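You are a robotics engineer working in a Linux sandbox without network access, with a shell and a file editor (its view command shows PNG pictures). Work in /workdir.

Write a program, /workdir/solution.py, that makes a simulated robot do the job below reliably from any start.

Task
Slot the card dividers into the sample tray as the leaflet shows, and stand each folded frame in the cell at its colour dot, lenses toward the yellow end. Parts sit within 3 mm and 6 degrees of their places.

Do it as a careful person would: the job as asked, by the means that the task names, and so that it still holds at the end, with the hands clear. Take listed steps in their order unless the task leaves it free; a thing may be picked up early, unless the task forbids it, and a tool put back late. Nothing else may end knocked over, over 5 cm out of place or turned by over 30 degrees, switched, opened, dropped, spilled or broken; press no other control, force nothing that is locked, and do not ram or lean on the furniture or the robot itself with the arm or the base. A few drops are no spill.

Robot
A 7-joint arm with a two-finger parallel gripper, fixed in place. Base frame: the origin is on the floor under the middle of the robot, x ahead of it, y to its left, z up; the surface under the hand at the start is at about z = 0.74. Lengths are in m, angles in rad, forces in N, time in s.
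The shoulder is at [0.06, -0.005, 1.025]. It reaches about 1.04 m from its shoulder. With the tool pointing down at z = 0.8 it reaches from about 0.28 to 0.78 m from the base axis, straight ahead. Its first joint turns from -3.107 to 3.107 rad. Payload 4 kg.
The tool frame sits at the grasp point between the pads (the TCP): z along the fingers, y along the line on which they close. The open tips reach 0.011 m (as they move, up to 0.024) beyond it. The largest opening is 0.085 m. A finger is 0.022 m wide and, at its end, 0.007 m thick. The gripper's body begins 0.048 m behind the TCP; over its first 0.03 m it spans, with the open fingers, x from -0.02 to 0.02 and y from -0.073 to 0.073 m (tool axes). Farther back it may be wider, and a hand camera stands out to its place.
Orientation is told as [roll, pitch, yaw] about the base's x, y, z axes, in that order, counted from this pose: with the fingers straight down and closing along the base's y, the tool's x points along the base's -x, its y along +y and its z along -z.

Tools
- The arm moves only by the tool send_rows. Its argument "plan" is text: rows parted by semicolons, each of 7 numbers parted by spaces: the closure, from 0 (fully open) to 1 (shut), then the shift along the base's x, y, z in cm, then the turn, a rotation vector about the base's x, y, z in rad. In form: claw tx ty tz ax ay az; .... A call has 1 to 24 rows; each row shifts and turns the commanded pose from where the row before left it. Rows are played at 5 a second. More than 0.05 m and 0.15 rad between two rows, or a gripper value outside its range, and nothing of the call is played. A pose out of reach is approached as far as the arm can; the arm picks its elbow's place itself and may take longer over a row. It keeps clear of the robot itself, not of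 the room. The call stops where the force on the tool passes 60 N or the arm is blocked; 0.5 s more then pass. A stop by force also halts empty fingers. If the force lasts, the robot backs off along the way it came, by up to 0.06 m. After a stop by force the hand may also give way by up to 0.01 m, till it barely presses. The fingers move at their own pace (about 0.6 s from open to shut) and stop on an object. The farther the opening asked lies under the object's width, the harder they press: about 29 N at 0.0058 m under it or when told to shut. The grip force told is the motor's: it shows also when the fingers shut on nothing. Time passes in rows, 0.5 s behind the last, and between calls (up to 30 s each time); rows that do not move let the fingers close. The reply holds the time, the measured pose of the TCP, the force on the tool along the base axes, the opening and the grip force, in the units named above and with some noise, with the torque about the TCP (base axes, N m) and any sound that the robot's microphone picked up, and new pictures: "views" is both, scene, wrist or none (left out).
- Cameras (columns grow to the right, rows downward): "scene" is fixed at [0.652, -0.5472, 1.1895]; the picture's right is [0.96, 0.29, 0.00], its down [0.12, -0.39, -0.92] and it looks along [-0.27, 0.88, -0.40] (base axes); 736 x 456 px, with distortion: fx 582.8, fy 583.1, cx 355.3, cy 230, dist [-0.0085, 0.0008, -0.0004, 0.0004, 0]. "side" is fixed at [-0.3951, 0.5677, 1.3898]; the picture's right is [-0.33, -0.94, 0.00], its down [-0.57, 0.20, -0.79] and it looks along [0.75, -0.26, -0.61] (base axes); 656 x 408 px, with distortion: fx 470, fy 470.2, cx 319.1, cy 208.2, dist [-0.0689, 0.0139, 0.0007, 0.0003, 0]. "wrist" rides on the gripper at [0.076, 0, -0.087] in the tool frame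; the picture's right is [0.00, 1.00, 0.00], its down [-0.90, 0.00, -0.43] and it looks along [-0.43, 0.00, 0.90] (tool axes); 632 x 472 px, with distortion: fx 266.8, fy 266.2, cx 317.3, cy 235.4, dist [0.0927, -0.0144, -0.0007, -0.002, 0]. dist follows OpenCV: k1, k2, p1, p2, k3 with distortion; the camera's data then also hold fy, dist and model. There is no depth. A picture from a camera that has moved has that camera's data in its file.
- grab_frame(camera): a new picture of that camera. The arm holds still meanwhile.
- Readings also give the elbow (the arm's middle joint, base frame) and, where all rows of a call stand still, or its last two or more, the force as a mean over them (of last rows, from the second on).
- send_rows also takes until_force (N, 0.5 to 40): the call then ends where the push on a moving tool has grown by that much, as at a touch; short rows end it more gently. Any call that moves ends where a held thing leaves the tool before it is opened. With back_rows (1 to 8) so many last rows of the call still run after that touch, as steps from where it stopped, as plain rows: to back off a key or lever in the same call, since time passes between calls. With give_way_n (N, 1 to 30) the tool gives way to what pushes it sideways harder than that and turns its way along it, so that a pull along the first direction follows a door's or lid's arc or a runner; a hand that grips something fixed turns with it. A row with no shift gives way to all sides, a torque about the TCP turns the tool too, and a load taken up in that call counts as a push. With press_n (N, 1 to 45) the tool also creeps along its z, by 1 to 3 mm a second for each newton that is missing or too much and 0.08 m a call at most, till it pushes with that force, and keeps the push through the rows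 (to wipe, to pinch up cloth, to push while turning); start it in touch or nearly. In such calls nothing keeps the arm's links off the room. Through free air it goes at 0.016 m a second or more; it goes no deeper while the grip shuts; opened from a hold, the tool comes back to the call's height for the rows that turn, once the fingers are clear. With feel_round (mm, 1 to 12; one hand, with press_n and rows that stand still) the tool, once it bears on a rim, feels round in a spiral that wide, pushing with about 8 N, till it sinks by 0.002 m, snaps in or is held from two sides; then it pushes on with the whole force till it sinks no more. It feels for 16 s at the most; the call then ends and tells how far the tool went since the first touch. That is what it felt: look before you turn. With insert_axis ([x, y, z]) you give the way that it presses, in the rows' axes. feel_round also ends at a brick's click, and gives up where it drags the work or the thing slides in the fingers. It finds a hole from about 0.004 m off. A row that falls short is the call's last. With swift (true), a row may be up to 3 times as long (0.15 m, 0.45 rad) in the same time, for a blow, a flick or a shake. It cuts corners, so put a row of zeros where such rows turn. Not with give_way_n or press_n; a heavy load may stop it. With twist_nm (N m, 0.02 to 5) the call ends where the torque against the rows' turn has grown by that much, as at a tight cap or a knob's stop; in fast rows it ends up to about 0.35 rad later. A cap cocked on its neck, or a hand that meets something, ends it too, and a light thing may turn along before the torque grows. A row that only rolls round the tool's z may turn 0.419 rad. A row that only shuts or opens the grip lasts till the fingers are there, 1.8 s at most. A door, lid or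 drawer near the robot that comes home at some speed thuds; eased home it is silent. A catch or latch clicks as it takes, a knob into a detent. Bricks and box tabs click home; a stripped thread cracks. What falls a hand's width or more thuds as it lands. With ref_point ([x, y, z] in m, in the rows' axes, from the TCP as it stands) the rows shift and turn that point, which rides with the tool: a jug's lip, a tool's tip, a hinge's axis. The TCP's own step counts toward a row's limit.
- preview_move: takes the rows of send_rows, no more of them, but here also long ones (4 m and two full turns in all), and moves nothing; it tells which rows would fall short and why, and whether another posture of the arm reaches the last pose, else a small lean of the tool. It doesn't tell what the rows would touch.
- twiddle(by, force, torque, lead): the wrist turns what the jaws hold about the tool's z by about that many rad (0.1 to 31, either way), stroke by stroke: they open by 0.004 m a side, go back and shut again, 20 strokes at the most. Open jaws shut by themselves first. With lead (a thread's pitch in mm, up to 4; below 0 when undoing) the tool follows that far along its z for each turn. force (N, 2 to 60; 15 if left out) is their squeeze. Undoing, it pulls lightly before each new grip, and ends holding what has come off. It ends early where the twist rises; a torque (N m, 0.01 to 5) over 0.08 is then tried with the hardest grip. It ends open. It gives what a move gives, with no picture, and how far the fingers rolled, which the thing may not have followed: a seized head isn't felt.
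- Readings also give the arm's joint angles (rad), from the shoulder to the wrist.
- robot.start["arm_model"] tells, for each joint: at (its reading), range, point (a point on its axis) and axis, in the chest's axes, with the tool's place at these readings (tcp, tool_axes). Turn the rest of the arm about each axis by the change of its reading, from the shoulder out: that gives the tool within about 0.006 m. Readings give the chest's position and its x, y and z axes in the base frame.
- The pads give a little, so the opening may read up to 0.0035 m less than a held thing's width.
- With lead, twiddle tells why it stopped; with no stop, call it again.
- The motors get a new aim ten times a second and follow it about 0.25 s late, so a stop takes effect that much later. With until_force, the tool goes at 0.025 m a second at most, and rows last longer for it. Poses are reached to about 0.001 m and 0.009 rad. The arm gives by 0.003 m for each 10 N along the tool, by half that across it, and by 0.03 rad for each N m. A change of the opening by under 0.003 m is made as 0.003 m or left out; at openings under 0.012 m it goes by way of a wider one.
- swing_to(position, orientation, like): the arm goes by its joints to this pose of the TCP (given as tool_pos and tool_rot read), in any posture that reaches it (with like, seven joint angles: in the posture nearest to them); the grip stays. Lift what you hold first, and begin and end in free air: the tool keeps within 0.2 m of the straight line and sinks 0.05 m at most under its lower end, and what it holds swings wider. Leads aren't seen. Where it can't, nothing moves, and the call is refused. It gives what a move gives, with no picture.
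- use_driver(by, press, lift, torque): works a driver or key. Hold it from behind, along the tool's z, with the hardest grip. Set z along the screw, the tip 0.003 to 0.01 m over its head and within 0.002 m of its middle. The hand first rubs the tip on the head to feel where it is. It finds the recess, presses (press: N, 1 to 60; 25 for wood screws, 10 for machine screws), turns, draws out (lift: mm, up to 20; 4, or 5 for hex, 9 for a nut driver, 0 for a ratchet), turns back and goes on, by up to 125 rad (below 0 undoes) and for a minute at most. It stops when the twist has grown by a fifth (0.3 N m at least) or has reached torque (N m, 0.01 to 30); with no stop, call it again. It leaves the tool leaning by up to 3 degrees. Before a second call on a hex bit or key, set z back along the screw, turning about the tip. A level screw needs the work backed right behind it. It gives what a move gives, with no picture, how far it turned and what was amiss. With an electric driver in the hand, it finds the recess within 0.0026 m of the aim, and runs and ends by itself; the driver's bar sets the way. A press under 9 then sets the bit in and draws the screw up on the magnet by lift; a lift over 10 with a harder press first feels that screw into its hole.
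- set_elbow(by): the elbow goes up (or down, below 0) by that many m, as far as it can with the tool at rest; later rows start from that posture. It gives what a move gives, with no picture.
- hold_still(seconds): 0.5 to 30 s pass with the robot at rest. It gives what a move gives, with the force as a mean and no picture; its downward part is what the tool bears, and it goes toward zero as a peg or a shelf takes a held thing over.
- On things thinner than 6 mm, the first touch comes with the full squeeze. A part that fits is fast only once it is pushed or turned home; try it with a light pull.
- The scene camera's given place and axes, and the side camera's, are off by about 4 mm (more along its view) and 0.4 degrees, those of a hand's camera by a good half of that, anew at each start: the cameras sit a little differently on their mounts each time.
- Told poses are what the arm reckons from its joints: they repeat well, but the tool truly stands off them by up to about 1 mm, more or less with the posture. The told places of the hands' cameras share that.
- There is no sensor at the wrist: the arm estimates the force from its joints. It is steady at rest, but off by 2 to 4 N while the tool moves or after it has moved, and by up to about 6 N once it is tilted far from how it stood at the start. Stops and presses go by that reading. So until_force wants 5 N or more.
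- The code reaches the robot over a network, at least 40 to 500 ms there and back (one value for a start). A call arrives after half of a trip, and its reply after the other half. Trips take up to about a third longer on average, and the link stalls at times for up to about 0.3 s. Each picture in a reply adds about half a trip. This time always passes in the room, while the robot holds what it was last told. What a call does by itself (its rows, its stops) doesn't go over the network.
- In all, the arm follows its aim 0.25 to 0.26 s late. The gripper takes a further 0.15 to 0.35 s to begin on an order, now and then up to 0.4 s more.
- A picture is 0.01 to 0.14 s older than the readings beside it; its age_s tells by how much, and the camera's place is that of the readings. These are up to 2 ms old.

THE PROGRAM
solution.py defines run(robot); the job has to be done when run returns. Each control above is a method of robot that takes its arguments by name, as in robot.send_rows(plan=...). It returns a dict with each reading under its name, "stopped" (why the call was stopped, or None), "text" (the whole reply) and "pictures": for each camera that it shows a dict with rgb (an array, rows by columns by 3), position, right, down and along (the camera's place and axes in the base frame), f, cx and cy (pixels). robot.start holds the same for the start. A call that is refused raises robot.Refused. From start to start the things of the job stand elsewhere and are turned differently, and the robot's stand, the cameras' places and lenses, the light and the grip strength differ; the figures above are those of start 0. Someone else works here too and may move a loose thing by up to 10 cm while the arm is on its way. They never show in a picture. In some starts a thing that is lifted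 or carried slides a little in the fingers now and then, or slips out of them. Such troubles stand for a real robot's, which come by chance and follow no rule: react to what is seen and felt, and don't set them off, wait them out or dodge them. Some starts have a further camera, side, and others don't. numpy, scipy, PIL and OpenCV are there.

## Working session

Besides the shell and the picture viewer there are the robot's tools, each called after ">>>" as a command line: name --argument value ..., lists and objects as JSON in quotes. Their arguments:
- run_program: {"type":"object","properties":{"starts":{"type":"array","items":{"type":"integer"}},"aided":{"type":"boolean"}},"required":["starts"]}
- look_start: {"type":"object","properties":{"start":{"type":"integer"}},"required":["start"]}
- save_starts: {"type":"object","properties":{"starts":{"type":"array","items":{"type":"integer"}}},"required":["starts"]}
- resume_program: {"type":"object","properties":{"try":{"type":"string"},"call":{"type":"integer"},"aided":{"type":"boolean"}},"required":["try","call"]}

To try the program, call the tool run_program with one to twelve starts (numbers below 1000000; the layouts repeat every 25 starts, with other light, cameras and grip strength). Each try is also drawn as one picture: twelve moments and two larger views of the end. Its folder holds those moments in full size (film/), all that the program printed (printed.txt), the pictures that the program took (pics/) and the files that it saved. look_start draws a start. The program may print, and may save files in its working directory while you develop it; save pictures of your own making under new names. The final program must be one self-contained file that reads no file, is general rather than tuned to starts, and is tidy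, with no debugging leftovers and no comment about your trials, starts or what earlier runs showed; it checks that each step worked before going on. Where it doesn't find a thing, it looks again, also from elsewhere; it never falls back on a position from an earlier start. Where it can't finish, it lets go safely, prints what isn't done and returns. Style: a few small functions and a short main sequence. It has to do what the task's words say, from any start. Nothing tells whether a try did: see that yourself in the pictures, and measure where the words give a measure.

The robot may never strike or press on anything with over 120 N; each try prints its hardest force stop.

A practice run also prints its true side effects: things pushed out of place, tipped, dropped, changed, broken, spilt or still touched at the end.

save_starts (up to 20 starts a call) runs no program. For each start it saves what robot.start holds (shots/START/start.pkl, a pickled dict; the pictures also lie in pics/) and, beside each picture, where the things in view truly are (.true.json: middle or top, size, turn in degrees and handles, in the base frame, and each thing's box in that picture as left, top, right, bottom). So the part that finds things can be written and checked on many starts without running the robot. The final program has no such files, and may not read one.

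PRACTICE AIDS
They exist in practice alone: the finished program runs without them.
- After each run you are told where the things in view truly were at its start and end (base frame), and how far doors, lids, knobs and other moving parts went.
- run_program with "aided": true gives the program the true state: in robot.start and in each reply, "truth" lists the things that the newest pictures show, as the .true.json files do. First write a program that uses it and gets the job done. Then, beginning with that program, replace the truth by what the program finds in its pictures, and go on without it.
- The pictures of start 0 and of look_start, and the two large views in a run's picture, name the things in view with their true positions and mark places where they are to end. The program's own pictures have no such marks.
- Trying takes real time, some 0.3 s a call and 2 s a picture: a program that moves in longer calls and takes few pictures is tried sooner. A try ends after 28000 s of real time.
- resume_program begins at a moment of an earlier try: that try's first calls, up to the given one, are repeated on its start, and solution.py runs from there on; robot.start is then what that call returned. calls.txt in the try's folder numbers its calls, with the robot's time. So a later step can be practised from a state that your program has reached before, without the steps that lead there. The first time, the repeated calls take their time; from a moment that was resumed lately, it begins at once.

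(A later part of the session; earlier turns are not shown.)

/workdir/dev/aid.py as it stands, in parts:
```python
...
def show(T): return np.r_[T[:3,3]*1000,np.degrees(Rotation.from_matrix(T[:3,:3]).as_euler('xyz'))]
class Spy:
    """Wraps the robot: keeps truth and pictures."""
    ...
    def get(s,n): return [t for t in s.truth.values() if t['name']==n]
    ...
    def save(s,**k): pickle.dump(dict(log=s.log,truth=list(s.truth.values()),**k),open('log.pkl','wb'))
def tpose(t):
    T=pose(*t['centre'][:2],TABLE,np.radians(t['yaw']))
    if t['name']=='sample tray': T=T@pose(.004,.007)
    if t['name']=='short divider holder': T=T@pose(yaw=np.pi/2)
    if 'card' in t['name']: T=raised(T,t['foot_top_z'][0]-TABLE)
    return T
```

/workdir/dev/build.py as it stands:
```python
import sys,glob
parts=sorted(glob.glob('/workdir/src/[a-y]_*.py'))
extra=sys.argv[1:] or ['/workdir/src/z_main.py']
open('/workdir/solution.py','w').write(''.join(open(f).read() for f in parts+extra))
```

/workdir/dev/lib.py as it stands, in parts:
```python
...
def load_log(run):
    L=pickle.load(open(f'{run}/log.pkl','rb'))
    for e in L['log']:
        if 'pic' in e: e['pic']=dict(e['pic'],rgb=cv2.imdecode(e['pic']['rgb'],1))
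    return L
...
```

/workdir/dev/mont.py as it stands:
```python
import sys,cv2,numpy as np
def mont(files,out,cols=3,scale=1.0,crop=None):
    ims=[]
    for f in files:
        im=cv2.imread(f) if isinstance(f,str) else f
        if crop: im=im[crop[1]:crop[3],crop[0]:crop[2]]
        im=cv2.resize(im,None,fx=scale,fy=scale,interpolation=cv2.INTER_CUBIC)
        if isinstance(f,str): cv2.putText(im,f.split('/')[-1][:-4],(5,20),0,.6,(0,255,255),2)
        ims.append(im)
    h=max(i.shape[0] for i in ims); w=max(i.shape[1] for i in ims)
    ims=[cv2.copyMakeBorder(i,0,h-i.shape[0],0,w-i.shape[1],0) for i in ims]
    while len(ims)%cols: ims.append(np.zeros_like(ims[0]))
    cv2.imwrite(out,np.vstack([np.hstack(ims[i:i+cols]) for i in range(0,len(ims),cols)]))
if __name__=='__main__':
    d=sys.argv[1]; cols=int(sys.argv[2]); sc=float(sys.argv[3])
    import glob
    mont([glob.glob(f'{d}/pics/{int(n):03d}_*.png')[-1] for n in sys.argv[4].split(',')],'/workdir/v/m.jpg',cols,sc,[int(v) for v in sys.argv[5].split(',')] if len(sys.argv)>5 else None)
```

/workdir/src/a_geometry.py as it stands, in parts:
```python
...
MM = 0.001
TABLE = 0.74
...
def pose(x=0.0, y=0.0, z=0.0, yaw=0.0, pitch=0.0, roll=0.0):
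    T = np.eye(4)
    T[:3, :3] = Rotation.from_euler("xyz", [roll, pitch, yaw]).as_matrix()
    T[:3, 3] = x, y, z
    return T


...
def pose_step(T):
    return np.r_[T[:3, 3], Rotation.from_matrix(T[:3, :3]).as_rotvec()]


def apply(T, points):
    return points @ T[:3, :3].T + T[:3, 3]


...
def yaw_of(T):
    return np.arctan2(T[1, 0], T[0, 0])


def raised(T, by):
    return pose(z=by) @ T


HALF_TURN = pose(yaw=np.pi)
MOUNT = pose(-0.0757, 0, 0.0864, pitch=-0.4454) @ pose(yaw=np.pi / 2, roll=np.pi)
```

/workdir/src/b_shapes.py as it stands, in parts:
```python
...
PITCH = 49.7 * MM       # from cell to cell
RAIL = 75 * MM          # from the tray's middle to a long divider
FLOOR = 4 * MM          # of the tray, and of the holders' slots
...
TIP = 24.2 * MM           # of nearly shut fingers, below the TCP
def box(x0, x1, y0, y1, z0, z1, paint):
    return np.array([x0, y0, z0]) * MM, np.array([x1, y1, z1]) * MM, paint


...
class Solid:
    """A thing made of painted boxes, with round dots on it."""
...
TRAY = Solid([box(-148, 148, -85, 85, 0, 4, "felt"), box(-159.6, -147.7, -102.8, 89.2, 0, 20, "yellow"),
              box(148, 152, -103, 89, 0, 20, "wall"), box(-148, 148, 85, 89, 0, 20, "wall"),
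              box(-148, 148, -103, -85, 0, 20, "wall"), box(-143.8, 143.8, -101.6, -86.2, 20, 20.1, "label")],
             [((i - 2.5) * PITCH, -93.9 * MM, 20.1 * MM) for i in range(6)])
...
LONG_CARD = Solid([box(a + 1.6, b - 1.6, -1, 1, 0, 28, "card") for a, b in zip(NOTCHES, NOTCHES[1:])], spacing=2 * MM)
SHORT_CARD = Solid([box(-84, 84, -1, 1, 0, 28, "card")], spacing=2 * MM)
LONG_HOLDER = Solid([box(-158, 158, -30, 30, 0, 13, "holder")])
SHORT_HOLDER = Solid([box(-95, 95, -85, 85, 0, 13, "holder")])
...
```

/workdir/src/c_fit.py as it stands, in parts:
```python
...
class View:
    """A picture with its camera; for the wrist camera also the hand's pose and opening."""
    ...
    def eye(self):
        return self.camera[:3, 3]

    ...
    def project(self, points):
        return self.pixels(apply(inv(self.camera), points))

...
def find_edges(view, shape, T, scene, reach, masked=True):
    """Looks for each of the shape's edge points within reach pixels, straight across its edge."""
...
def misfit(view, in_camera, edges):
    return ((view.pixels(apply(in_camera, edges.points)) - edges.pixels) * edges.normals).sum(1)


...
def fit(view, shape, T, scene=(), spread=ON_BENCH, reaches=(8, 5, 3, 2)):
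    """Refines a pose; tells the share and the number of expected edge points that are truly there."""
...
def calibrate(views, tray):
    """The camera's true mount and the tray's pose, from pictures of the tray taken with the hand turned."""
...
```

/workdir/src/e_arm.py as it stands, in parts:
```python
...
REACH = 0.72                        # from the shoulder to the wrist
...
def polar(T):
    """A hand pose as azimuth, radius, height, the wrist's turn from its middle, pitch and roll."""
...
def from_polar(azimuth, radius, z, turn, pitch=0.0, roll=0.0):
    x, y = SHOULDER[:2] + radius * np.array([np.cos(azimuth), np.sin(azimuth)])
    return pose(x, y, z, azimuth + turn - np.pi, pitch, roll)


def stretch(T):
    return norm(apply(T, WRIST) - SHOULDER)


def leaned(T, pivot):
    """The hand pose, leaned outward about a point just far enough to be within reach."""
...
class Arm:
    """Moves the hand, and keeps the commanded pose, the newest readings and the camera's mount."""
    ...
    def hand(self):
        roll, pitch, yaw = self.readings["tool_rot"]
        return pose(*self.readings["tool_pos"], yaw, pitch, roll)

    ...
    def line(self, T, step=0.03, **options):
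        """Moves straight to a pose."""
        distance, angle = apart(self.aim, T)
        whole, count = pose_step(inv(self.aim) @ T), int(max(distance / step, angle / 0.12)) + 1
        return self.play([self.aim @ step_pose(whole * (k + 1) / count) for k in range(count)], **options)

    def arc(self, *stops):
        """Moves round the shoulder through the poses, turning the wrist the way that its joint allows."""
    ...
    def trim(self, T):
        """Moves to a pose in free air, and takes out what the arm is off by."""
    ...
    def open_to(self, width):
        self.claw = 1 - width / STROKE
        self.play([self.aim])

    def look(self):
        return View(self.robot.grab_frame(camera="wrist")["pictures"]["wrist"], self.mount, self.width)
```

View /workdir/v/m.jpg

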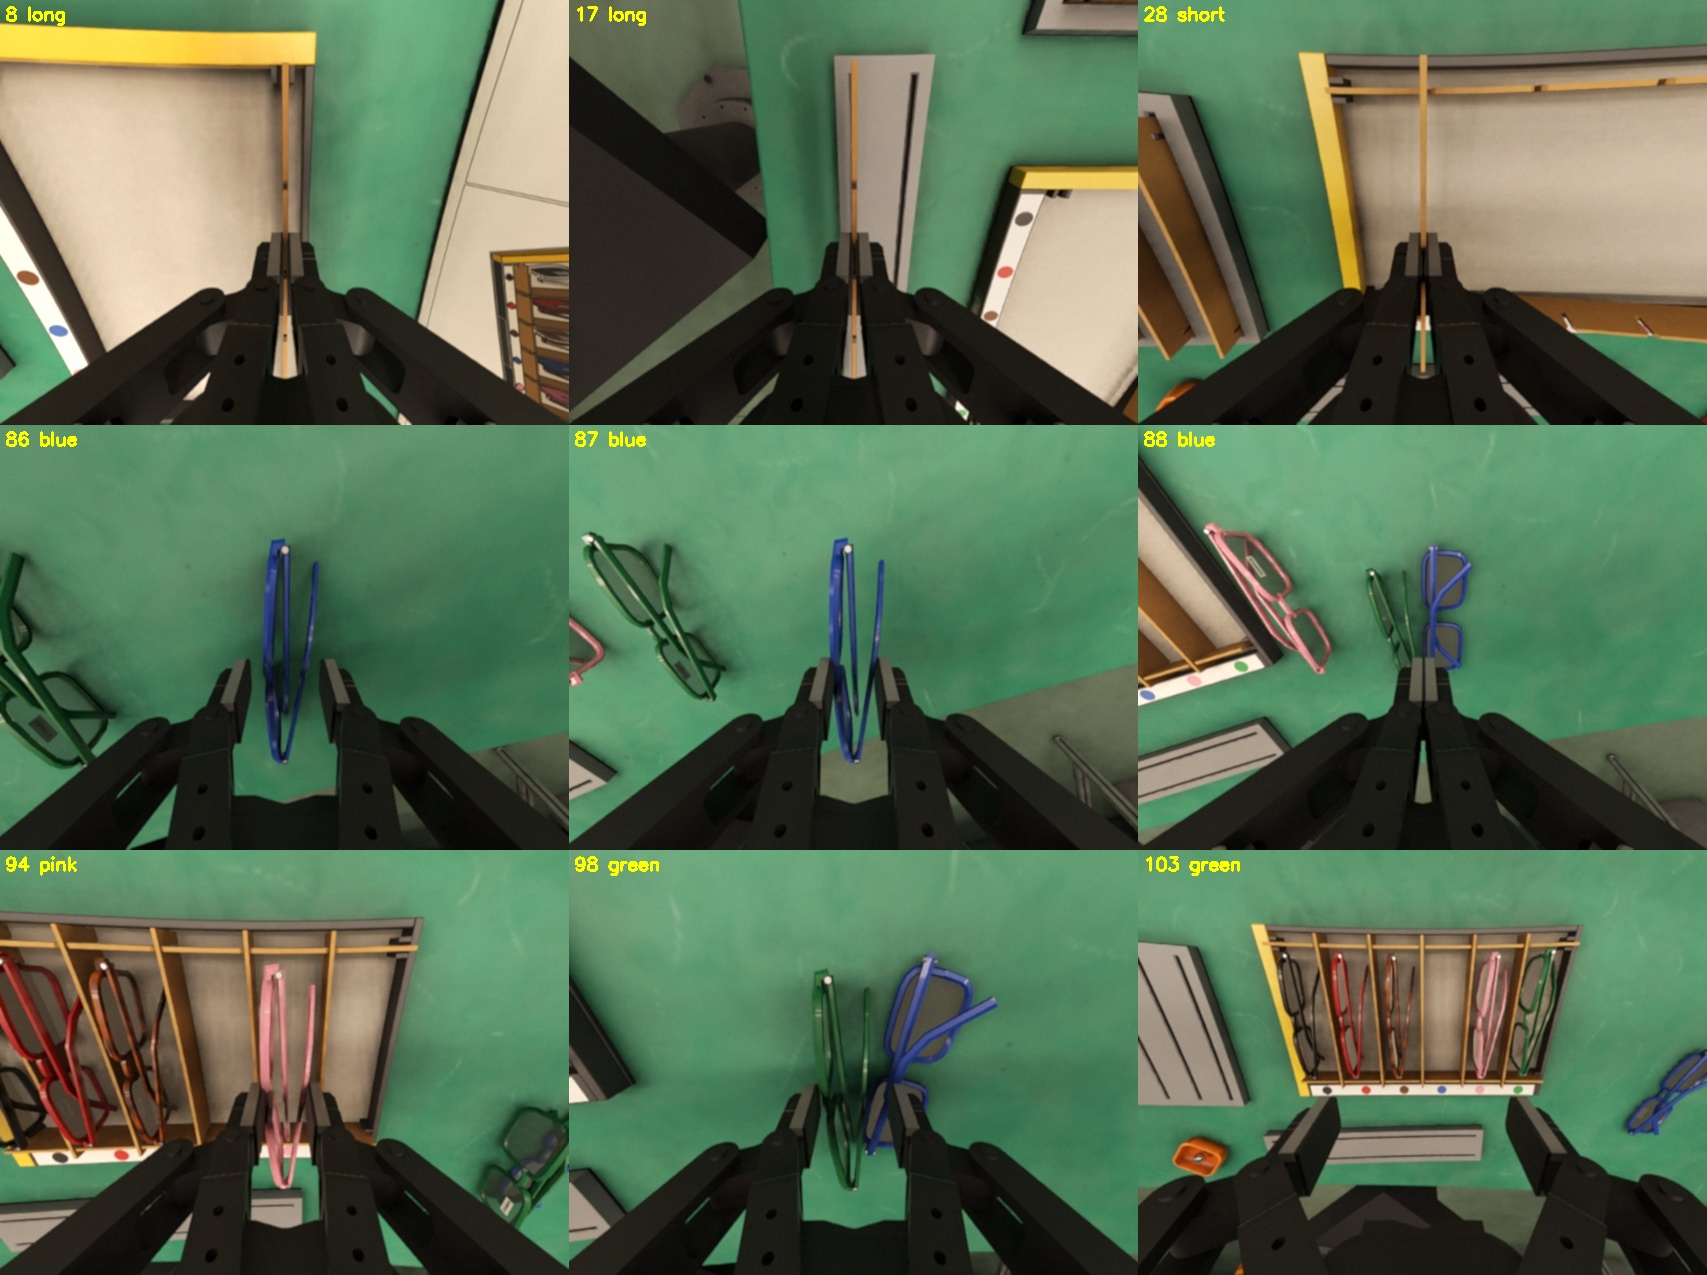

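```bash
cd /workdir; sed 's/  */ /g; s/\[ /[/g' runs/007_start0/printed.txt | grep -v 'holder\|plan' | sed 's/tray.*ERR/ERR/; s/stopped in row/stop/; s/: the force on the tool changed by//' | cut -c1-170 | awk 'NR>=38 && NR<=72'; sed -n '225,236p' runs/007_start0/calls.txt
python3 - <<'E'
import sys; sys.path.insert(0,'dev')
from lib import *
L=load_log('runs/007_start0'); M=L['mount']; L=L['log']
def cr(n,a,b,c,d,s): return cv2.resize(L[n]['pic']['rgb'][b:d,a:c,::-1],None,fx=s,fy=s,interpolation=cv2.INTER_CUBIC)
ims=[cr(n,285,20,355,110,5) for n in (5,6,12,13,19,20,31,32,41,42)]
mont(ims,'v/m.jpg',5)
E
```

```text
120 46 z 40.0 F [-1.4, -0.3, -0.6] w 2.2 g 24 None
122 47 held [-3.49 0.37 -36.02 0. -0.29 -0.13] [0.11 0.22 0.16 -0. 0.03 -0.04] (0.8046875, 103)
126 49 ERR [-0.27 -0.31 31.78 -0.08 0.42 0.15]
127 49 z 60.1 F [-1.4, -0.6, 0.3] w 2.2 g 23 stop 6 [-0.78 -0.44 20.35 -0.11 0.31 0.17]
131 51 TRUE (array([1.29, -0.47, 21.09, -0.01, 0.05, -179.68]), 4, [0.744, 0.785])
137 53 card [0.11 0.05 0. -0. 0.01 -0.03] (0.5480225988700564, 97)
140 53 z 39.5 F [-1.6, 1.4, -0.7] w 2.2 g 23 None
142 54 held [-3.66 0.22 -35.51 -0.11 -0.17 0. ] [0.11 0.51 0.17 -0.01 0.02 0.03] (0.8046875, 103)
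147 56 ERR [0.09 0.77 31.91 0.07 0.13 -0.23]
149 57 ERR [-0.13 -0.65 32.05 0.06 0.16 0.12]
150 57 z 42.1 F [-1.0, -1.2, 0.0] w 2.2 g 23 stop 9 [-0.19 -0.56 2.64 0. 0.01 0.04]
154 59 TRUE (array([0.67, -0.46, 13.89, -0. , 0.07, -179.65]), 0, [0.744, 0.772])
159 61 card [0.22 -0.07 0. 0. 0.01 -0.09] (0.5988700564971752, 106)
161 61 z 40.4 F [-0.1, 0.7, 0.0] w 2.2 g 23 None
163 62 held [-3.62 0.33 -36.39 -0.11 0.11 -0.01] [0.11 0.16 0.17 -0. 0.02 -0.2 ] (0.7923076923076923, 103)
167 64 ERR [0.25 -0.05 31.69 0.08 -0.04 -0.62]
168 64 z 40.2 F [-1.2, -1.1, 3.5] w 2.2 g 23 None [0.53 0.11 -0.12 0.13 -0.19 -0.63]
172 66 TRUE (array([1.63, -0.57, 13.95, -0.01, 0.09, 179.34]), 0, [0.744, 0.772])
176 68 frame [-1.13 0.06 -0.71 -0.09 -0.01 0.09] (0.8574610244988864, 385)
178 69 frame [0.82 -0.17 -1.26 -0.17 -0.01 0.08] (0.8409638554216867, 349) z 53.1 F [-0.5, 0.0, 0.7] w 38.1 g 0 None
179 69 z 53.4 F [-0.5, 0.2, 0.5] w 24.1 g 29 None [0.487, 1.087, 0.246, 0.88, -0.232, 1.197, 0.326]
181 70 held [0.82 -0.66 -0.57 -0.78 -0.16 1.73] (0.9418282548476454, 340) z 113.7 F [-0.8, 0.1, -0.7] w 24.1 g 29 None
183 71 tray [424.49 399.35 740.2 0.09 0.01 -42.44] [0.86 72. ] held [-0.06 0.33 -0.29 0.39 -0.2 1.31] [0.88 318. ] z 96.9 F [-0.5, 0.1, 0.2] w 24.1 g 29 None
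185 71 z 57.4 F [-0.6, -0.2, -0.8] w 24.1 g 29 None [0.34 -0.02 -1.08 -0.54 -0.2 -0.19] [1.168, 0.838, 0.194, 1.433, -0.188, 0.888, -0.145]
189 73 seen [-0.24 0.31 -0.58 -0.08 -0.01 -0.29] [0.78 331. ] TRUE (array([0.33, 0.38, 20.77, 0.01, -0.09, -0.56]), 0, [0.744, 0.787])
192 74 frame [-0.89 0.44 -0.13 -0.2 -0.01 -0.34] (0.9084967320261438, 417)
194 75 frame [0.16 0.27 -0.6 -0.22 -0.04 0.06] (0.8674698795180723, 360) z 53.6 F [-0.5, -0.1, 1.1] w 37.7 g 0 None
195 75 z 53.9 F [-0.3, -0.2, 1.1] w 24.1 g 29 None [0.456, 0.593, 0.278, 2.04, -0.297, 0.548, 0.581]
197 76 held [0.53 -0.13 -0.28 -0.75 -0.58 1.61] (0.9388888888888889, 338) z 113.8 F [0.3, 0.1, -1.5] w 24.1 g 29 None
199 77 tray [424.55 399.34 739.97 0.1 0.01 -42.47] [0.91 90. ] held [0.25 0.28 -0.65 0.22 -0.35 1.08] [0.83 295. ] z 96.9 F [-0.8, 0.2, 0.7] w 24.1 g 29 None
201 77 z 57.8 F [0.0, 0.0, 2.4] w 24.1 g 29 None [-0.24 -0.46 -1.01 -0.81 -0.82 -0.17] [1.098, 0.824, 0.223, 1.468, -0.22, 0.874, -0.026]
205 79 seen [-1.19 -0.22 -0.19 -0.09 -0.01 -0.08] [0.85 354. ] TRUE (array([-0.22, 0.2 , 21.01, 0.01, -0.1 , 0.47]), 0, [0.744, 0.787])
208 80 frame [-1.08 -0.41 -0.34 -0.18 -0.01 -0.39] (0.9301801801801802, 413)
211 81 frame [0.35 0.09 -0.77 -0.15 -0.02 0.06] (0.8596059113300493, 349) z 52.6 F [0.4, 0.4, -0.1] w 37.7 g 0 None
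212 81 z 52.7 F [0.3, 0.4, 0.2] w 24.1 g 29 None [0.337, 1.075, 0.234, 0.909, -0.223, 1.18, 0.586]
225 247.5 s grab_frame
226 248.9 s send_rows
227 249.7 s send_rows
228 249.8 s grab_frame
229 251.2 s send_rows
230 252.2 s send_rows
231 252.3 s grab_frame
232 254.1 s send_rows
233 254.2 s grab_frame
234 257.2 s send_rows
235 259.6 s send_rows
236 259.7 s grab_frame
```

View /workdir/v/m.jpg

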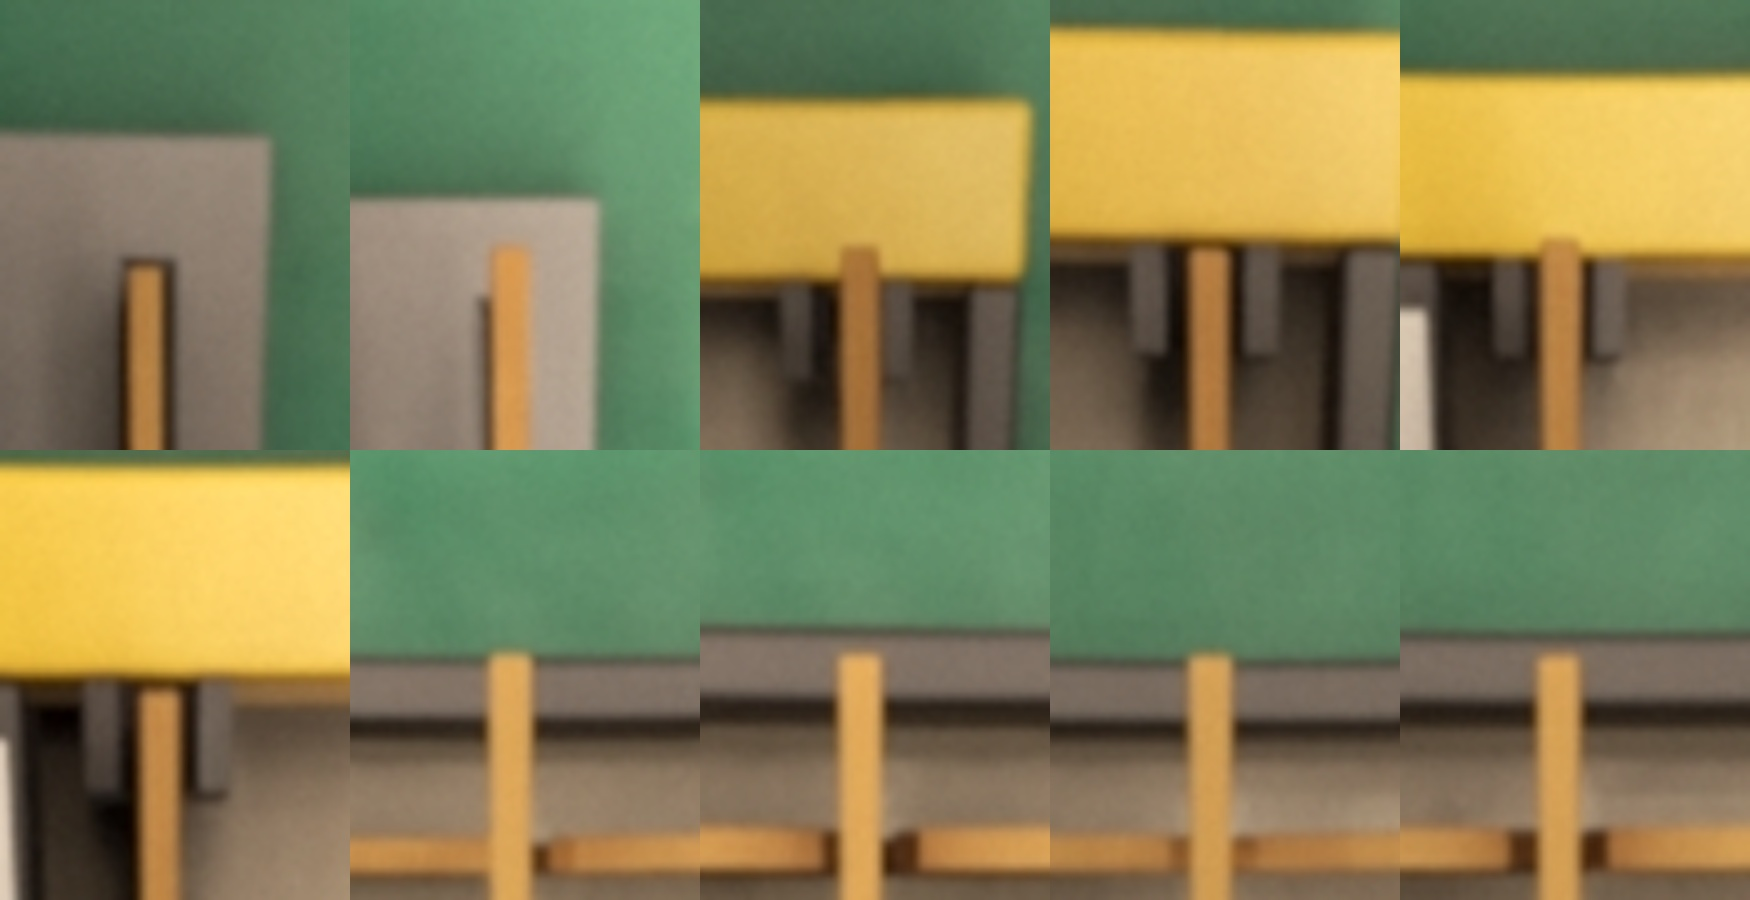

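```bash
cd /workdir; python3 - <<'E'
import sys; sys.path.insert(0,'dev')
from lib import *
L=load_log('runs/007_start0'); M=L['mount']; L=L['log']
for n in range(22,66):
    e=L[n]
    if e['width']>.005: print(); continue
    im=cv2.GaussianBlur(e['pic']['rgb'].astype(np.float32),(0,0),.7); ch=im[...,0]-im[...,2]
    col=ch[:,315:319].mean(1); d=np.gradient(col)
    def sub(a,b,s):
        i=a+np.argmax(s*d[a:b]); y0,y1,y2=s*d[i-1:i+2]; return i+.5*(y0-y2)/(y0-2*y1+y2)
    print(n,'%.1f %.1f |'%(sub(30,100,1),sub(380,430,-1)),end=' ')
E
cat > dev/ex5.py <<'E'

def run(robot):
    robot=Spy(robot); arm=Arm(robot)
    try: go(robot,arm)
    finally: robot.save(mount=arm.mount)
def flat(T,z=None): return pose(*T[:2,3],T[2,3] if z is None else z,yaw_of(T))
def effort(T): return 100*max(0,stretch(T)-REACH)+(polar(T)[3]/np.pi)**6
def go(robot,arm):
    def P(*a): print(robot.n,len(robot.log),*a)
    def state(): return 'z %.1f F %s %s'%(1000*(arm.hand[2,3]-TABLE),arm.readings['contact_force'],str(arm.readings['stopped'])[:16])
    def R(T): return leaned(T,T[:3,3])
    def travel(T):
        a,b=polar(arm.aim),polar(T); z=max(a[2],b[2],.86); r=min(a[1],b[1],.62)
        arm.arc(R(raised(arm.aim,z-a[2])),from_polar(a[0],r,z,a[3]),from_polar(b[0],r,z,b[3]),R(raised(T,z-b[2])),R(T))
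    tray=tpose(robot.get('sample tray')[0]); views=[]
    a,r=polar(tray)[:2]
    for turn in (1.7,0,-1.7):
        arm.arc(from_polar(a,min(r,.62),TABLE+.2,turn)); views.append(arm.look())
    arm.mount,tray=calibrate(views,tray); P('mount',1000*pose_step(inv(MOUNT)@arm.mount),show(tray))
    inside=[]
    HELD=np.array([.003,.002,.0005,.005,.005,.01])
    for name,CARD,HOLDER,half,slots,targets in (
        ('long',LONG_CARD,LONG_HOLDER,.147,[.019,-.019],[pose(0,RAIL,FLOOR),pose(0,-RAIL,FLOOR,np.pi)]),
        ('short',SHORT_CARD,SHORT_HOLDER,.084,[.072,.036,0,-.036,-.072],[pose(-2*PITCH,0,FLOOR,-np.pi/2),pose(PITCH,0,FLOOR,np.pi/2)])):
      if not robot.get(name+' divider holder'):
          travel(raised(flat(tpose(robot.get(name+' card divider')[0])),.15)); arm.look()
      holder=tpose(robot.get(name+' divider holder')[0])
      for n,(slot,target) in enumerate(zip(slots,targets)):
        robot.tag=name
        G=pose(.087-half,0,(.018 if name=='long' else .012))@pose(z=TIP)
        A=min((np.eye(4),HALF_TURN),key=lambda A:effort(holder@pose(0,slot,FLOOR)@A@G))
        arm.open_to(.02)
        seat=pose(0,slot,FLOOR)@A
        travel(raised(holder@seat@G,.07)); v=arm.look()
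        cards=[(CARD,holder@pose(0,s,FLOOR)) for s in slots[n:]]
        f=fit(v,HOLDER,holder,cards); holder=f.pose
        arm.trim(R(raised(flat(holder,TABLE)@seat@G,.022))); v=arm.look()
        f=fit(v,CARD,holder@seat,[(HOLDER,holder)],np.array([.002,.002,.0003,.003,.002,.005]),(5,3,2)); P('card',show(inv(holder@seat)@f.pose),f[1:])
        card=flat(f.pose,TABLE+FLOOR)
        arm.trim(R(card@G)); arm.open_to(0); held=inv(arm.hand)@card
        arm.line(R(raised(arm.aim,.05))); v=arm.look()
        travel(raised(tray@target@inv(held),.07)); v=arm.look()
        f=fit(v,TRAY,tray,[(CARD,v.hand@held)]+[(s,tray@T) for s,T in inside]); tray=f.pose
        hover=.02 if name=='long' else .032
        arm.trim(R(raised(flat(tray,TABLE)@target@inv(held),hover)))
        def measure():
            nonlocal tray
            v=arm.look()
            f=fit(v,TRAY,tray,[(CARD,v.hand@held)]+[(s,tray@T) for s,T in inside],reaches=(8,5,3,2)); tray=f.pose
            g=fit(v,CARD,v.hand@held,[(TRAY,tray)]+[(s,tray@T) for s,T in inside],HELD,(5,3,2))
            e=inv(tray@target)@g.pose
            P('tray',show(inv(tray0)@tray)[[0,1,5]],'held',show(inv(v.hand@held)@g.pose)[:3],'ERR',show(e),state())
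            return e
        tray0=tray
        for k in range(3):
            e=measure()
            e[0,3]+=.0007 if name=='long' else 0
            if abs(e[0,3])<.0004 and abs(e[1,3])+half*abs(yaw_of(e))<.0015: break
            arm.line(flat(tray)@target@inv(pose(*e[:2,3],0,yaw_of(e)))@inv(flat(tray)@target)@arm.aim)
        arm.line(raised(arm.aim,-hover+.003),step=.004,until_force=8); measure()
        for d in (.002,.002,-.004,-.002,-.002,.004):
            arm.line(arm.aim@pose(d),step=.002); measure()
        arm.line(raised(arm.aim,-.005),step=.004,until_force=8); measure()
        arm.open_to(.012); arm.line(R(raised(arm.aim,.06)))
        inside.append((CARD,target))
E
python3 dev/build.py dev/aid.py dev/ex5.py
```

```text
25 60.7 413.1 | 26 60.2 413.7 | 27 60.3 413.1 | 28 60.3 413.1 | 29 60.1 413.1 | 30 60.3 413.0 | 31 60.2 413.1 | 32 60.3 413.2 | 


36 60.9 411.8 | 37 60.5 412.2 | 38 60.3 411.6 | 39 60.4 411.7 | 40 60.2 411.6 | 41 60.4 411.6 | 42 60.4 412.1 | 


46 59.7 420.2 | 47 59.3 411.6 | 48 59.3 411.8 | 49 59.4 407.1 | 


53 58.9 413.2 | 54 58.6 413.1 | 55 58.6 412.8 | 56 58.6 412.7 | 57 59.3 408.5 | 


61 59.9 410.7 | 62 59.5 410.7 | 63 59.2 410.7 | 64 59.4 410.4 | 
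```

>>> run_program --starts '[4]' --aided true

```text
start 4: the program ran to its end; ended at 164 s after 145 calls; force stops 0; side effects: none; picture: runs/008_start4/film.png
truly, at the start (base frame, m): sample tray middle [0.415, 0.36, 0.75], turned -46.0 degrees; long card divider middle [0.273, 0.181, 0.758], turned -41.0 degrees; long card divider middle [0.298, 0.21, 0.758], turned -41.0 degrees; short card divider middle [0.172, 0.628, 0.758], turned 66.0 degrees; short card divider middle [0.205, 0.613, 0.758], turned 66.0 degrees; short card divider middle [0.238, 0.599, 0.758], turned 66.0 degrees; short card divider middle [0.271, 0.584, 0.758], turned 66.0 degrees; short card divider middle [0.303, 0.569, 0.758], turned 66.0 degrees; sample frame middle [0.655, 0.162, 0.761], turned -140.0 degrees; sample frame middle [0.483, 0.083, 0.761], turned -120.0 degrees; sample frame middle [0.773, 0.132, 0.761], turned -170.0 degrees; sample frame middle [0.723, -0.032, 0.761], turned -123.0 degrees; sample frame middle [0.613, 0.214, 0.761], turned -137.0 degrees; sample frame middle [0.552, -0.031, 0.761], turned -151.0 degrees; long divider holder middle [0.286, 0.196, 0.746], turned -41.0 degrees; right temple middle [0.614, 0.207, 0.766], turned to 0.0 degrees (shut 0.0, open 90.0)
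truly, at the end (base frame, m): sample tray middle [0.415, 0.361, 0.75], turned -47.0 degrees; long card divider middle [0.369, 0.312, 0.758], turned -47.0 degrees; long card divider middle [0.477, 0.414, 0.758], turned 133.0 degrees; short card divider middle [0.355, 0.435, 0.758], turned 43.0 degrees; short card divider middle [0.457, 0.327, 0.758], turned -137.0 degrees; short card divider middle [0.24, 0.597, 0.758], turned 65.0 degrees; short card divider middle [0.273, 0.582, 0.758], turned 65.0 degrees; short card divider middle [0.305, 0.568, 0.758], turned 65.0 degrees; sample frame middle [0.655, 0.162, 0.761], turned -140.0 degrees; sample frame middle [0.483, 0.083, 0.761], turned -120.0 degrees; sample frame middle [0.773, 0.132, 0.761], turned -170.0 degrees; sample frame middle [0.723, -0.032, 0.761], turned -123.0 degrees; sample frame middle [0.613, 0.214, 0.761], turned -137.0 degrees; sample frame middle [0.552, -0.031, 0.761], turned -151.0 degrees; right temple middle [0.614, 0.207, 0.766], turned to 0.0 degrees (shut 0.0, open 90.0); left temple middle [0.625, 0.205, 0.766], turned to 8.0 degrees (shut 8.0, open 90.0)
truly, parts that move: right temple turns from 0 (shut) to 90 (open) degrees: 0 at the start, 0 to 0 on the way, 0 at the end; left temple turns from 8 (shut) to 90 (open) degrees: 8 at the start, 8 to 8 on the way, 8 at the end
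36 tray [ 0.24 -0.13  0.04] held [0.05 0.33 0.14] ERR [-0.43  0.01 32.67  0.18  0.26 -0.21] z 72.7 F [0.7, -0.2, -0.2] None
92 37 tray [0.04 0.01 0.07] held [0.02 0.31 0.14] ERR [ 0.43  0.2  32.88  0.15  0.28  0.25] z 72.7 F [1.1, 0.2, -0.5] None
95 38 tray [ 0.31 -0.13  0.14] held [0.09 0.2  0.13] ERR [-0.51 -0.37 12.11  0.2   0.54 -0.45] z 52.0 F [0.2, 0.9, 0.0] stopped in row 8
97 39 tray [ 0.16 -0.3   0.12] held [0.09 0.1  0.1 ] ERR [ 0.59 -0.48 12.28  0.26  0.82 -0.26] z 52.6 F [2.6, 2.1, 0.2] None
99 40 tray [-0.24 -1.03  0.36] held [0.09 0.1  0.11] ERR [ 0.55 -0.28 12.8   0.23  0.96 -0.49] z 53.2 F [3.7, 2.2, 0.0] None
101 41 tray [-0.04 -0.98  0.41] held [0.08 0.17 0.12] ERR [-0.61 -0.5  11.9   0.23  0.55 -0.51] z 52.3 F [0.2, -1.5, 0.1] None
103 42 tray [-0.32  0.15  0.05] held [0.08 0.15 0.11] ERR [-0.61 -0.43 12.04  0.21  0.58 -0.35] z 52.4 F [-2.4, -3.0, 0.6] None
105 43 tray [-0.43  1.19 -0.26] held [0.09 0.16 0.11] ERR [-0.62 -0.45 11.82  0.23  0.68 -0.1 ] z 52.5 F [-3.0, -2.4, 1.2] None
107 44 tray [-0.31  1.4  -0.24] held [0.09 0.34 0.1 ] ERR [ 0.57  0.33 12.06  0.25  1.01  0.16] z 52.7 F [1.3, 1.3, -0.5] None
109 45 tray [-0.4   1.09 -0.24] held [0.08 0.11 0.09] ERR [ 0.48 -0.37  6.95  0.25  0.96 -0.15] z 47.7 F [1.8, 2.5, 0.4] None
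116 47 card [-0.06  0.63  0.08 -0.   -0.   -0.02] (0.8870056497175142, 157)
127 50 tray [-0.01 -0.22  0.02] held [0.41 0.47 0.13] ERR [-0.   -0.21 31.94  0.11 -0.06  0.54] z 72.3 F [0.4, 0.0, -0.5] None
129 51 tray [-0.05 -0.23  0.03] held [0.36 0.5  0.12] ERR [ 0.61  0.12 15.33  0.29 -0.48  0.79] z 55.9 F [0.2, 0.7, -0.7] stopped in row 7
131 52 tray [-0.01  0.04  0.03] held [0.37 0.5  0.13] ERR [ 0.72  0.03 15.88  0.26  0.08  0.5 ] z 56.5 F [-4.0, -2.4, 2.7] None
133 53 tray [-0.08  0.18  0.06] held [0.38 0.3  0.11] ERR [ 0.7  -0.39 15.77  0.31  0.26  0.1 ] z 56.4 F [-4.6, -3.3, 2.8] None
135 54 tray [0.29 0.29 0.09] held [0.33 0.26 0.11] ERR [ 0.63 -0.36 15.41  0.26  0.12 -0.01] z 56.0 F [0.5, 0.4, -1.1] None
137 55 tray [0.   0.14 0.09] held [0.33 0.25 0.11] ERR [-0.94 -0.52 15.5   0.22 -0.06  0.07] z 56.1 F [3.1, 1.7, -1.7] None
139 56 tray [ 0.15 -0.35 -0.03] held [0.35 0.29 0.1 ] ERR [-0.93 -0.39 15.88  0.31 -0.08  0.14] z 56.5 F [4.1, 3.6, -0.2] None
141 57 tray [ 0.06 -0.33 -0.04] held [0.36 0.27 0.11] ERR [ 0.28 -0.52 14.82  0.36  0.37  0.11] z 55.5 F [-1.3, -0.2, -0.9] None
143 58 tray [-0.01 -0.27 -0.  ] held [0.32 0.3  0.1 ] ERR [ 0.27 -0.71 11.18  0.36  0.22 -0.02] z 51.7 F [-2.7, -0.6, 1.6] None
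```

```bash
cd /workdir; sed 's/  */ /g; s/\[ /[/g' runs/008_start4/printed.txt | cut -c1-170 | head -32
```

```text
6 3 mount [0.96 2.42 -4.19 0.75 -4.06 -1.77] [421.78 362.09 739.45 -0.04 0.02 -46.29]
11 5 card [-0.27 0.05 -0.13 -0. 0.02 -0.02] (0.841897233201581, 213)
22 8 tray [0.35 0.42 0. ] held [-0.97 0.66 0.1 ] ERR [-1.72 -0.3 19.68 -0.1 0.48 -0.16] z 66.2 F [-0.4, 0.0, -1.2] None
24 9 tray [0.15 0.62 0. ] held [-0.97 0.64 0.11] ERR [-0.69 -0.16 19.91 -0.11 0.49 -0.19] z 66.5 F [-0.5, 0.4, -1.1] None
26 10 tray [0.18 0.74 0. ] held [-0.47 0.69 0.13] ERR [-1.13 -0.78 4.24 -0.06 0.01 -0. ] z 50.5 F [-3.0, 1.6, 1.9] None
28 11 tray [0.21 0.59 0. ] held [-0.5 0.69 0.13] ERR [-1.18 -0.78 4.1 -0.08 0.17 -0.01] z 50.4 F [-4.9, 2.4, 2.5] None
30 12 tray [0.52 1.19 -0.03] held [-0.64 0.82 0.12] ERR [2.29 -0.43 4.06 0.12 0.47 0.16] z 50.3 F [-3.0, 1.7, 1.2] None
32 13 tray [0.33 0.63 -0.05] held [-0.64 0.81 0.13] ERR [2.35 -0.55 4.1 -0.01 0.51 0.11] z 50.3 F [-1.5, -1.8, 2.1] None
34 14 tray [0.25 0.69 -0.04] held [-0.61 0.84 0.13] ERR [1.98 -0.51 4.18 0.07 0.53 0.1 ] z 50.3 F [0.1, -2.7, 2.0] None
36 15 tray [0.33 0.75 0. ] held [-0.62 0.8 0.12] ERR [-1.62 -0.59 3.76 0.12 0.69 0.07] z 50.2 F [0.9, -2.5, 2.4] None
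38 16 tray [0.16 0.63 0.02] held [-0.63 0.8 0.12] ERR [-1.81 -0.37 3.54 0.14 0.82 0.15] z 50.0 F [-1.5, 0.3, 1.7] None
40 17 tray [0.12 0.71 0.02] held [-0.64 0.73 0.13] ERR [-1.83 -0.44 3.42 0.15 0.92 0.15] z 49.9 F [-1.7, 1.5, -0.7] stopped in row 2
49 19 card [-0.8 0.24 -0.08 -0. 0.02 0.03] (0.7091633466135459, 178)
57 22 tray [0.09 0.26 -0.18] held [-0.14 -0.21 0.15] ERR [-1.05 0.28 19.45 -0.08 -0.05 -0.18] z 66.9 F [1.0, 0.6, -1.3] None
59 23 tray [0.31 0.18 -0.22] held [0.02 -0.44 0.1 ] ERR [-1.17 -0.4 2.79 -0.04 -0.05 -0.04] z 50.4 F [0.5, -0.1, -0.3] None
61 24 tray [-0.01 0.22 -0.22] held [-0.01 -0.35 0.11] ERR [-1.24 -0.36 3.09 -0.11 0.09 -0.02] z 50.9 F [2.4, -2.0, -0.2] None
63 25 tray [-1.45 0.14 -0.5 ] held [-0. -0.37 0.12] ERR [-1.18 -0.62 4.28 -0.08 -0. 0.1 ] z 51.8 F [2.7, -2.9, 1.2] None
65 26 tray [-1.67 0.32 -0.5 ] held [-0.04 -0.46 0.13] ERR [-2.2 -0.17 2.82 -0.07 -0.07 0.15] z 49.9 F [-0.7, 1.5, 0.6] None
67 27 tray [-1.4 0.41 -0.49] held [-0.03 -0.47 0.12] ERR [-2.16 -0.11 2.94 0.07 -0.2 0.13] z 50.1 F [-2.7, 2.7, 1.2] None
69 28 tray [0.6 -0.16 -0.26] held [0.01 -0.46 0.11] ERR [-2.08 -0.38 3.75 0.09 -0.25 -0.02] z 51.0 F [-3.8, 2.4, 0.0] None
71 29 tray [0.56 -0.13 -0.27] held [-0. -0.36 0.09] ERR [-1.2 -0.66 3.21 0.08 0.03 0.11] z 50.8 F [-0.3, -1.6, -0.7] None
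73 30 tray [0.59 -0.03 -0.24] held [0.01 -0.35 0.1 ] ERR [-1.19 -0.76 -0.69 0.01 0.15 0.09] z 47.0 F [1.1, -2.0, 2.4] None
80 32 card [-0.04 0.45 0.11 -0. -0.01 0.01] (0.8192090395480226, 145)
88 35 tray [-0.01 -0.48 0.03] held [0.04 0.31 0.13] ERR [-0.56 1.2 32.5 0.17 0.25 -0.71] z 72.3 F [0.1, 0.5, 0.5] None
90 36 tray [0.24 -0.13 0.04] held [0.05 0.33 0.14] ERR [-0.43 0.01 32.67 0.18 0.26 -0.21] z 72.7 F [0.7, -0.2, -0.2] None
92 37 tray [0.04 0.01 0.07] held [0.02 0.31 0.14] ERR [0.43 0.2 32.88 0.15 0.28 0.25] z 72.7 F [1.1, 0.2, -0.5] None
95 38 tray [0.31 -0.13 0.14] held [0.09 0.2 0.13] ERR [-0.51 -0.37 12.11 0.2 0.54 -0.45] z 52.0 F [0.2, 0.9, 0.0] stopped in row 8
97 39 tray [0.16 -0.3 0.12] held [0.09 0.1 0.1 ] ERR [0.59 -0.48 12.28 0.26 0.82 -0.26] z 52.6 F [2.6, 2.1, 0.2] None
99 40 tray [-0.24 -1.03 0.36] held [0.09 0.1 0.11] ERR [0.55 -0.28 12.8 0.23 0.96 -0.49] z 53.2 F [3.7, 2.2, 0.0] None
101 41 tray [-0.04 -0.98 0.41] held [0.08 0.17 0.12] ERR [-0.61 -0.5 11.9 0.23 0.55 -0.51] z 52.3 F [0.2, -1.5, 0.1] None
103 42 tray [-0.32 0.15 0.05] held [0.08 0.15 0.11] ERR [-0.61 -0.43 12.04 0.21 0.58 -0.35] z 52.4 F [-2.4, -3.0, 0.6] None
105 43 tray [-0.43 1.19 -0.26] held [0.09 0.16 0.11] ERR [-0.62 -0.45 11.82 0.23 0.68 -0.1 ] z 52.5 F [-3.0, -2.4, 1.2] None
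```

```bash
cd /workdir; python3 - <<'E'
import sys; sys.path.insert(0,'dev')
from lib import *
L=load_log('runs/008_start4'); M=L['mount']; TT=L['truth']; L=L['log']
tray=pose(.4218,.3625,.7395,np.radians(-46.3))
PL=Solid([box(-147,147,-1,1,0,28,'card')],spacing=.7*MM)
for n,target in [(i,pose(0,RAIL,FLOOR)) for i in (8,9,14,15)]+[(i,pose(0,-RAIL,FLOOR,np.pi)) for i in range(21,30)]:
    e=L[n]; v=View(e['pic'],M,e['width'])
    held=pose(.06,0,-.0425)
    f=fit(v,TRAY,tray,[(LONG_CARD,v.hand@held)],reaches=(8,5,3,2)); 
    out=[]
    for S in (LONG_CARD,PL):
        g=fit(v,S,v.hand@held,[(TRAY,f.pose)],np.array([.003,.002,.0005,.005,.005,.01]),(6,3,2))
        E=find_edges(v,S,g.pose,[(TRAY,f.pose)],3); r=misfit(v,inv(v.camera)@g.pose,E); k=abs(E.normals[:,1])>.7
        out.append((show(inv(f.pose@target)@g.pose)[:3],[(round(p[0]*1000,1),round(p[2]*1000),round(float(x),1)) for p,x in zip(E.points[k],r[k])][::2]))
    E=find_edges(v,TRAY,f.pose,[(LONG_CARD,v.hand@held)],3); r=misfit(v,inv(v.camera)@f.pose,E)
    d={}
    for p,x in zip(E.points,r):
        if abs(p[0])>.1476: d.setdefault((round(p[0]*1000,1),round(p[2]*1000)),[]).append(x)
    print(n,out,{k:(len(x),round(float(np.median(x)),2)) for k,x in d.items() if len(x)>4})
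E
```

```text
8 [(array([ 0.15,  0.25, 19.3 ]), [(np.float64(-101.0), 28, 2.1), (np.float64(-97.8), 28, -0.2), (np.float64(-1.6), 28, -0.3), (np.float64(1.6), 28, 0.3)]), (array([ 0.51,  0.24, 19.54]), [])] {(np.float64(-159.6), 20): (34, -0.16), (np.float64(-147.7), 20): (35, 0.3)}
9 [(array([-1.21, -0.75,  3.24]), [(np.float64(-101.0), 28, -0.3), (np.float64(-97.8), 28, 0.4)]), (array([-0.5 , -0.79,  3.49]), [])] {(np.float64(-159.6), 20): (30, -0.32), (np.float64(-147.7), 20): (32, 0.31)}
14 [(array([-1.81, -0.47,  2.41]), [(np.float64(-101.0), 28, -0.3), (np.float64(-97.8), 28, 0.4)]), (array([-0.95, -0.51,  2.64]), [])] {(np.float64(-159.6), 20): (31, -0.2), (np.float64(-147.7), 20): (32, 0.19)}
15 [(array([-2.  , -0.23,  2.2 ]), [(np.float64(-101.0), 28, -0.3), (np.float64(-97.8), 28, 0.4)]), (array([-1.13, -0.26,  2.43]), [])] {(np.float64(-159.6), 20): (31, -0.23), (np.float64(-147.7), 20): (32, 0.23)}
21 [(array([-1.56,  0.36, 19.4 ]), [(np.float64(-147.0), 28, 0.1), (np.float64(-101.0), 28, -0.5), (np.float64(-97.8), 28, -2.6), (np.float64(-1.6), 28, -0.1), (np.float64(1.6), 28, 0.6)]), (array([-1.58,  0.36, 19.64]), [(np.float64(-147.0), 28, -0.0), (np.float64(-147.0), 28, 0.0)])] {(np.float64(148.0), 20): (21, -0.02)}
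22 [(array([-1.43, -0.45,  3.76]), [(np.float64(-101.0), 28, 0.1), (np.float64(-97.8), 28, -2.2), (np.float64(-1.6), 28, -0.3), (np.float64(1.6), 28, 0.6)]), (array([-3.17, -0.43,  3.86]), [(np.float64(-147.0), 28, 0.0), (np.float64(-147.0), 28, 0.0)])] {(np.float64(148.0), 4): (9, 1.22), (np.float64(148.0), 20): (29, -0.18)}
23 [(array([-1.49, -0.44,  4.04]), [(np.float64(-101.0), 28, 0.1), (np.float64(-97.8), 28, -2.2), (np.float64(-1.6), 28, -0.3), (np.float64(1.6), 28, 0.5)]), (array([-3.17, -0.41,  4.17]), [(np.float64(-147.0), 28, 0.0), (np.float64(-147.0), 28, 0.0)])] {(np.float64(148.0), 4): (10, 1.01), (np.float64(148.0), 20): (30, -0.11)}
24 [(array([-1.42, -0.7 ,  4.96]), [(np.float64(-101.0), 28, 0.1), (np.float64(-97.8), 28, -2.1), (np.float64(-1.6), 28, -0.3), (np.float64(1.6), 28, 0.5)]), (array([-3.07, -0.65,  5.1 ]), [(np.float64(-147.0), 28, -0.1), (np.float64(-147.0), 28, 0.1)])] {(np.float64(148.0), 4): (8, 1.15), (np.float64(148.0), 20): (30, -0.08)}
25 [(array([-2.43, -0.19,  3.46]), [(np.float64(-101.0), 28, 0.1), (np.float64(-97.8), 28, -2.2), (np.float64(-1.6), 28, -0.2), (np.float64(1.6), 28, 0.5)]), (array([-2.65, -0.19,  3.55]), [])] {(np.float64(148.0), 20): (27, -0.11)}
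26 [(array([-2.39, -0.15,  3.69]), [(np.float64(-147.0), 28, 3.0), (np.float64(-101.0), 28, 0.0), (np.float64(-97.8), 28, -2.2), (np.float64(-1.6), 28, -0.2), (np.float64(1.6), 28, 0.5)]), (array([-2.61, -0.13,  3.81]), [])] {(np.float64(148.0), 20): (25, -0.15)}
27 [(array([-2.36, -0.44,  4.51]), [(np.float64(-101.0), 28, -0.1), (np.float64(-97.8), 28, -2.2), (np.float64(-1.6), 28, -0.3), (np.float64(1.6), 28, 0.5)]), (array([-2.59, -0.42,  4.61]), [])] {(np.float64(148.0), 20): (24, -0.12)}
28 [(array([-1.44, -0.72,  4.04]), [(np.float64(-101.0), 28, 0.1), (np.float64(-97.8), 28, -2.1), (np.float64(-1.6), 28, -0.3), (np.float64(1.6), 28, 0.6)]), (array([-3.17, -0.69,  4.14]), [(np.float64(-147.0), 28, -0.0), (np.float64(-147.0), 28, -0.1)])] {(np.float64(148.0), 4): (9, 1.25), (np.float64(148.0), 20): (30, -0.1)}
29 [(array([-1.45, -0.79,  0.14]), [(np.float64(-101.0), 28, 0.1), (np.float64(-97.8), 28, -2.2), (np.float64(-1.6), 28, -0.3), (np.float64(1.6), 28, 0.5)]), (array([-1.67, -0.75,  0.24]), [])] {(np.float64(148.0), 4): (13, 0.99), (np.float64(148.0), 20): (29, -0.15)}
```

```bash
cd /workdir; python3 - <<'E'
import sys; sys.path.insert(0,'dev')
from lib import *
L=load_log('runs/008_start4'); M=L['mount']; L=L['log']
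ims=[]
for n in (4,5,8,14,18,19,21,22,26,33):
    e=L[n]; v=View(e['pic'],M,e['width'])
    im=cv2.resize(e['pic']['rgb'][30:250,295:345,::-1],None,fx=4,fy=4,interpolation=cv2.INTER_CUBIC)
    z=-.0142 if e['width']<.01 else -.0362
    if n==33: z=-.008
    for x in range(-95,-10,5):
        u,w=v.project(apply(v.hand,np.array([x/1000,0,z]))); r=int((w+.5-30)*4)
        cv2.line(im,(150,r),(165,r),(255,255,255),1); cv2.putText(im,str(x),(165,r+4),0,.4,(255,255,255),1)
    cv2.putText(im,str(n),(5,20),0,.6,(0,255,255),2); ims.append(im)
mont(ims,'v/m.jpg',10)
E
```

```text
(no output)
```

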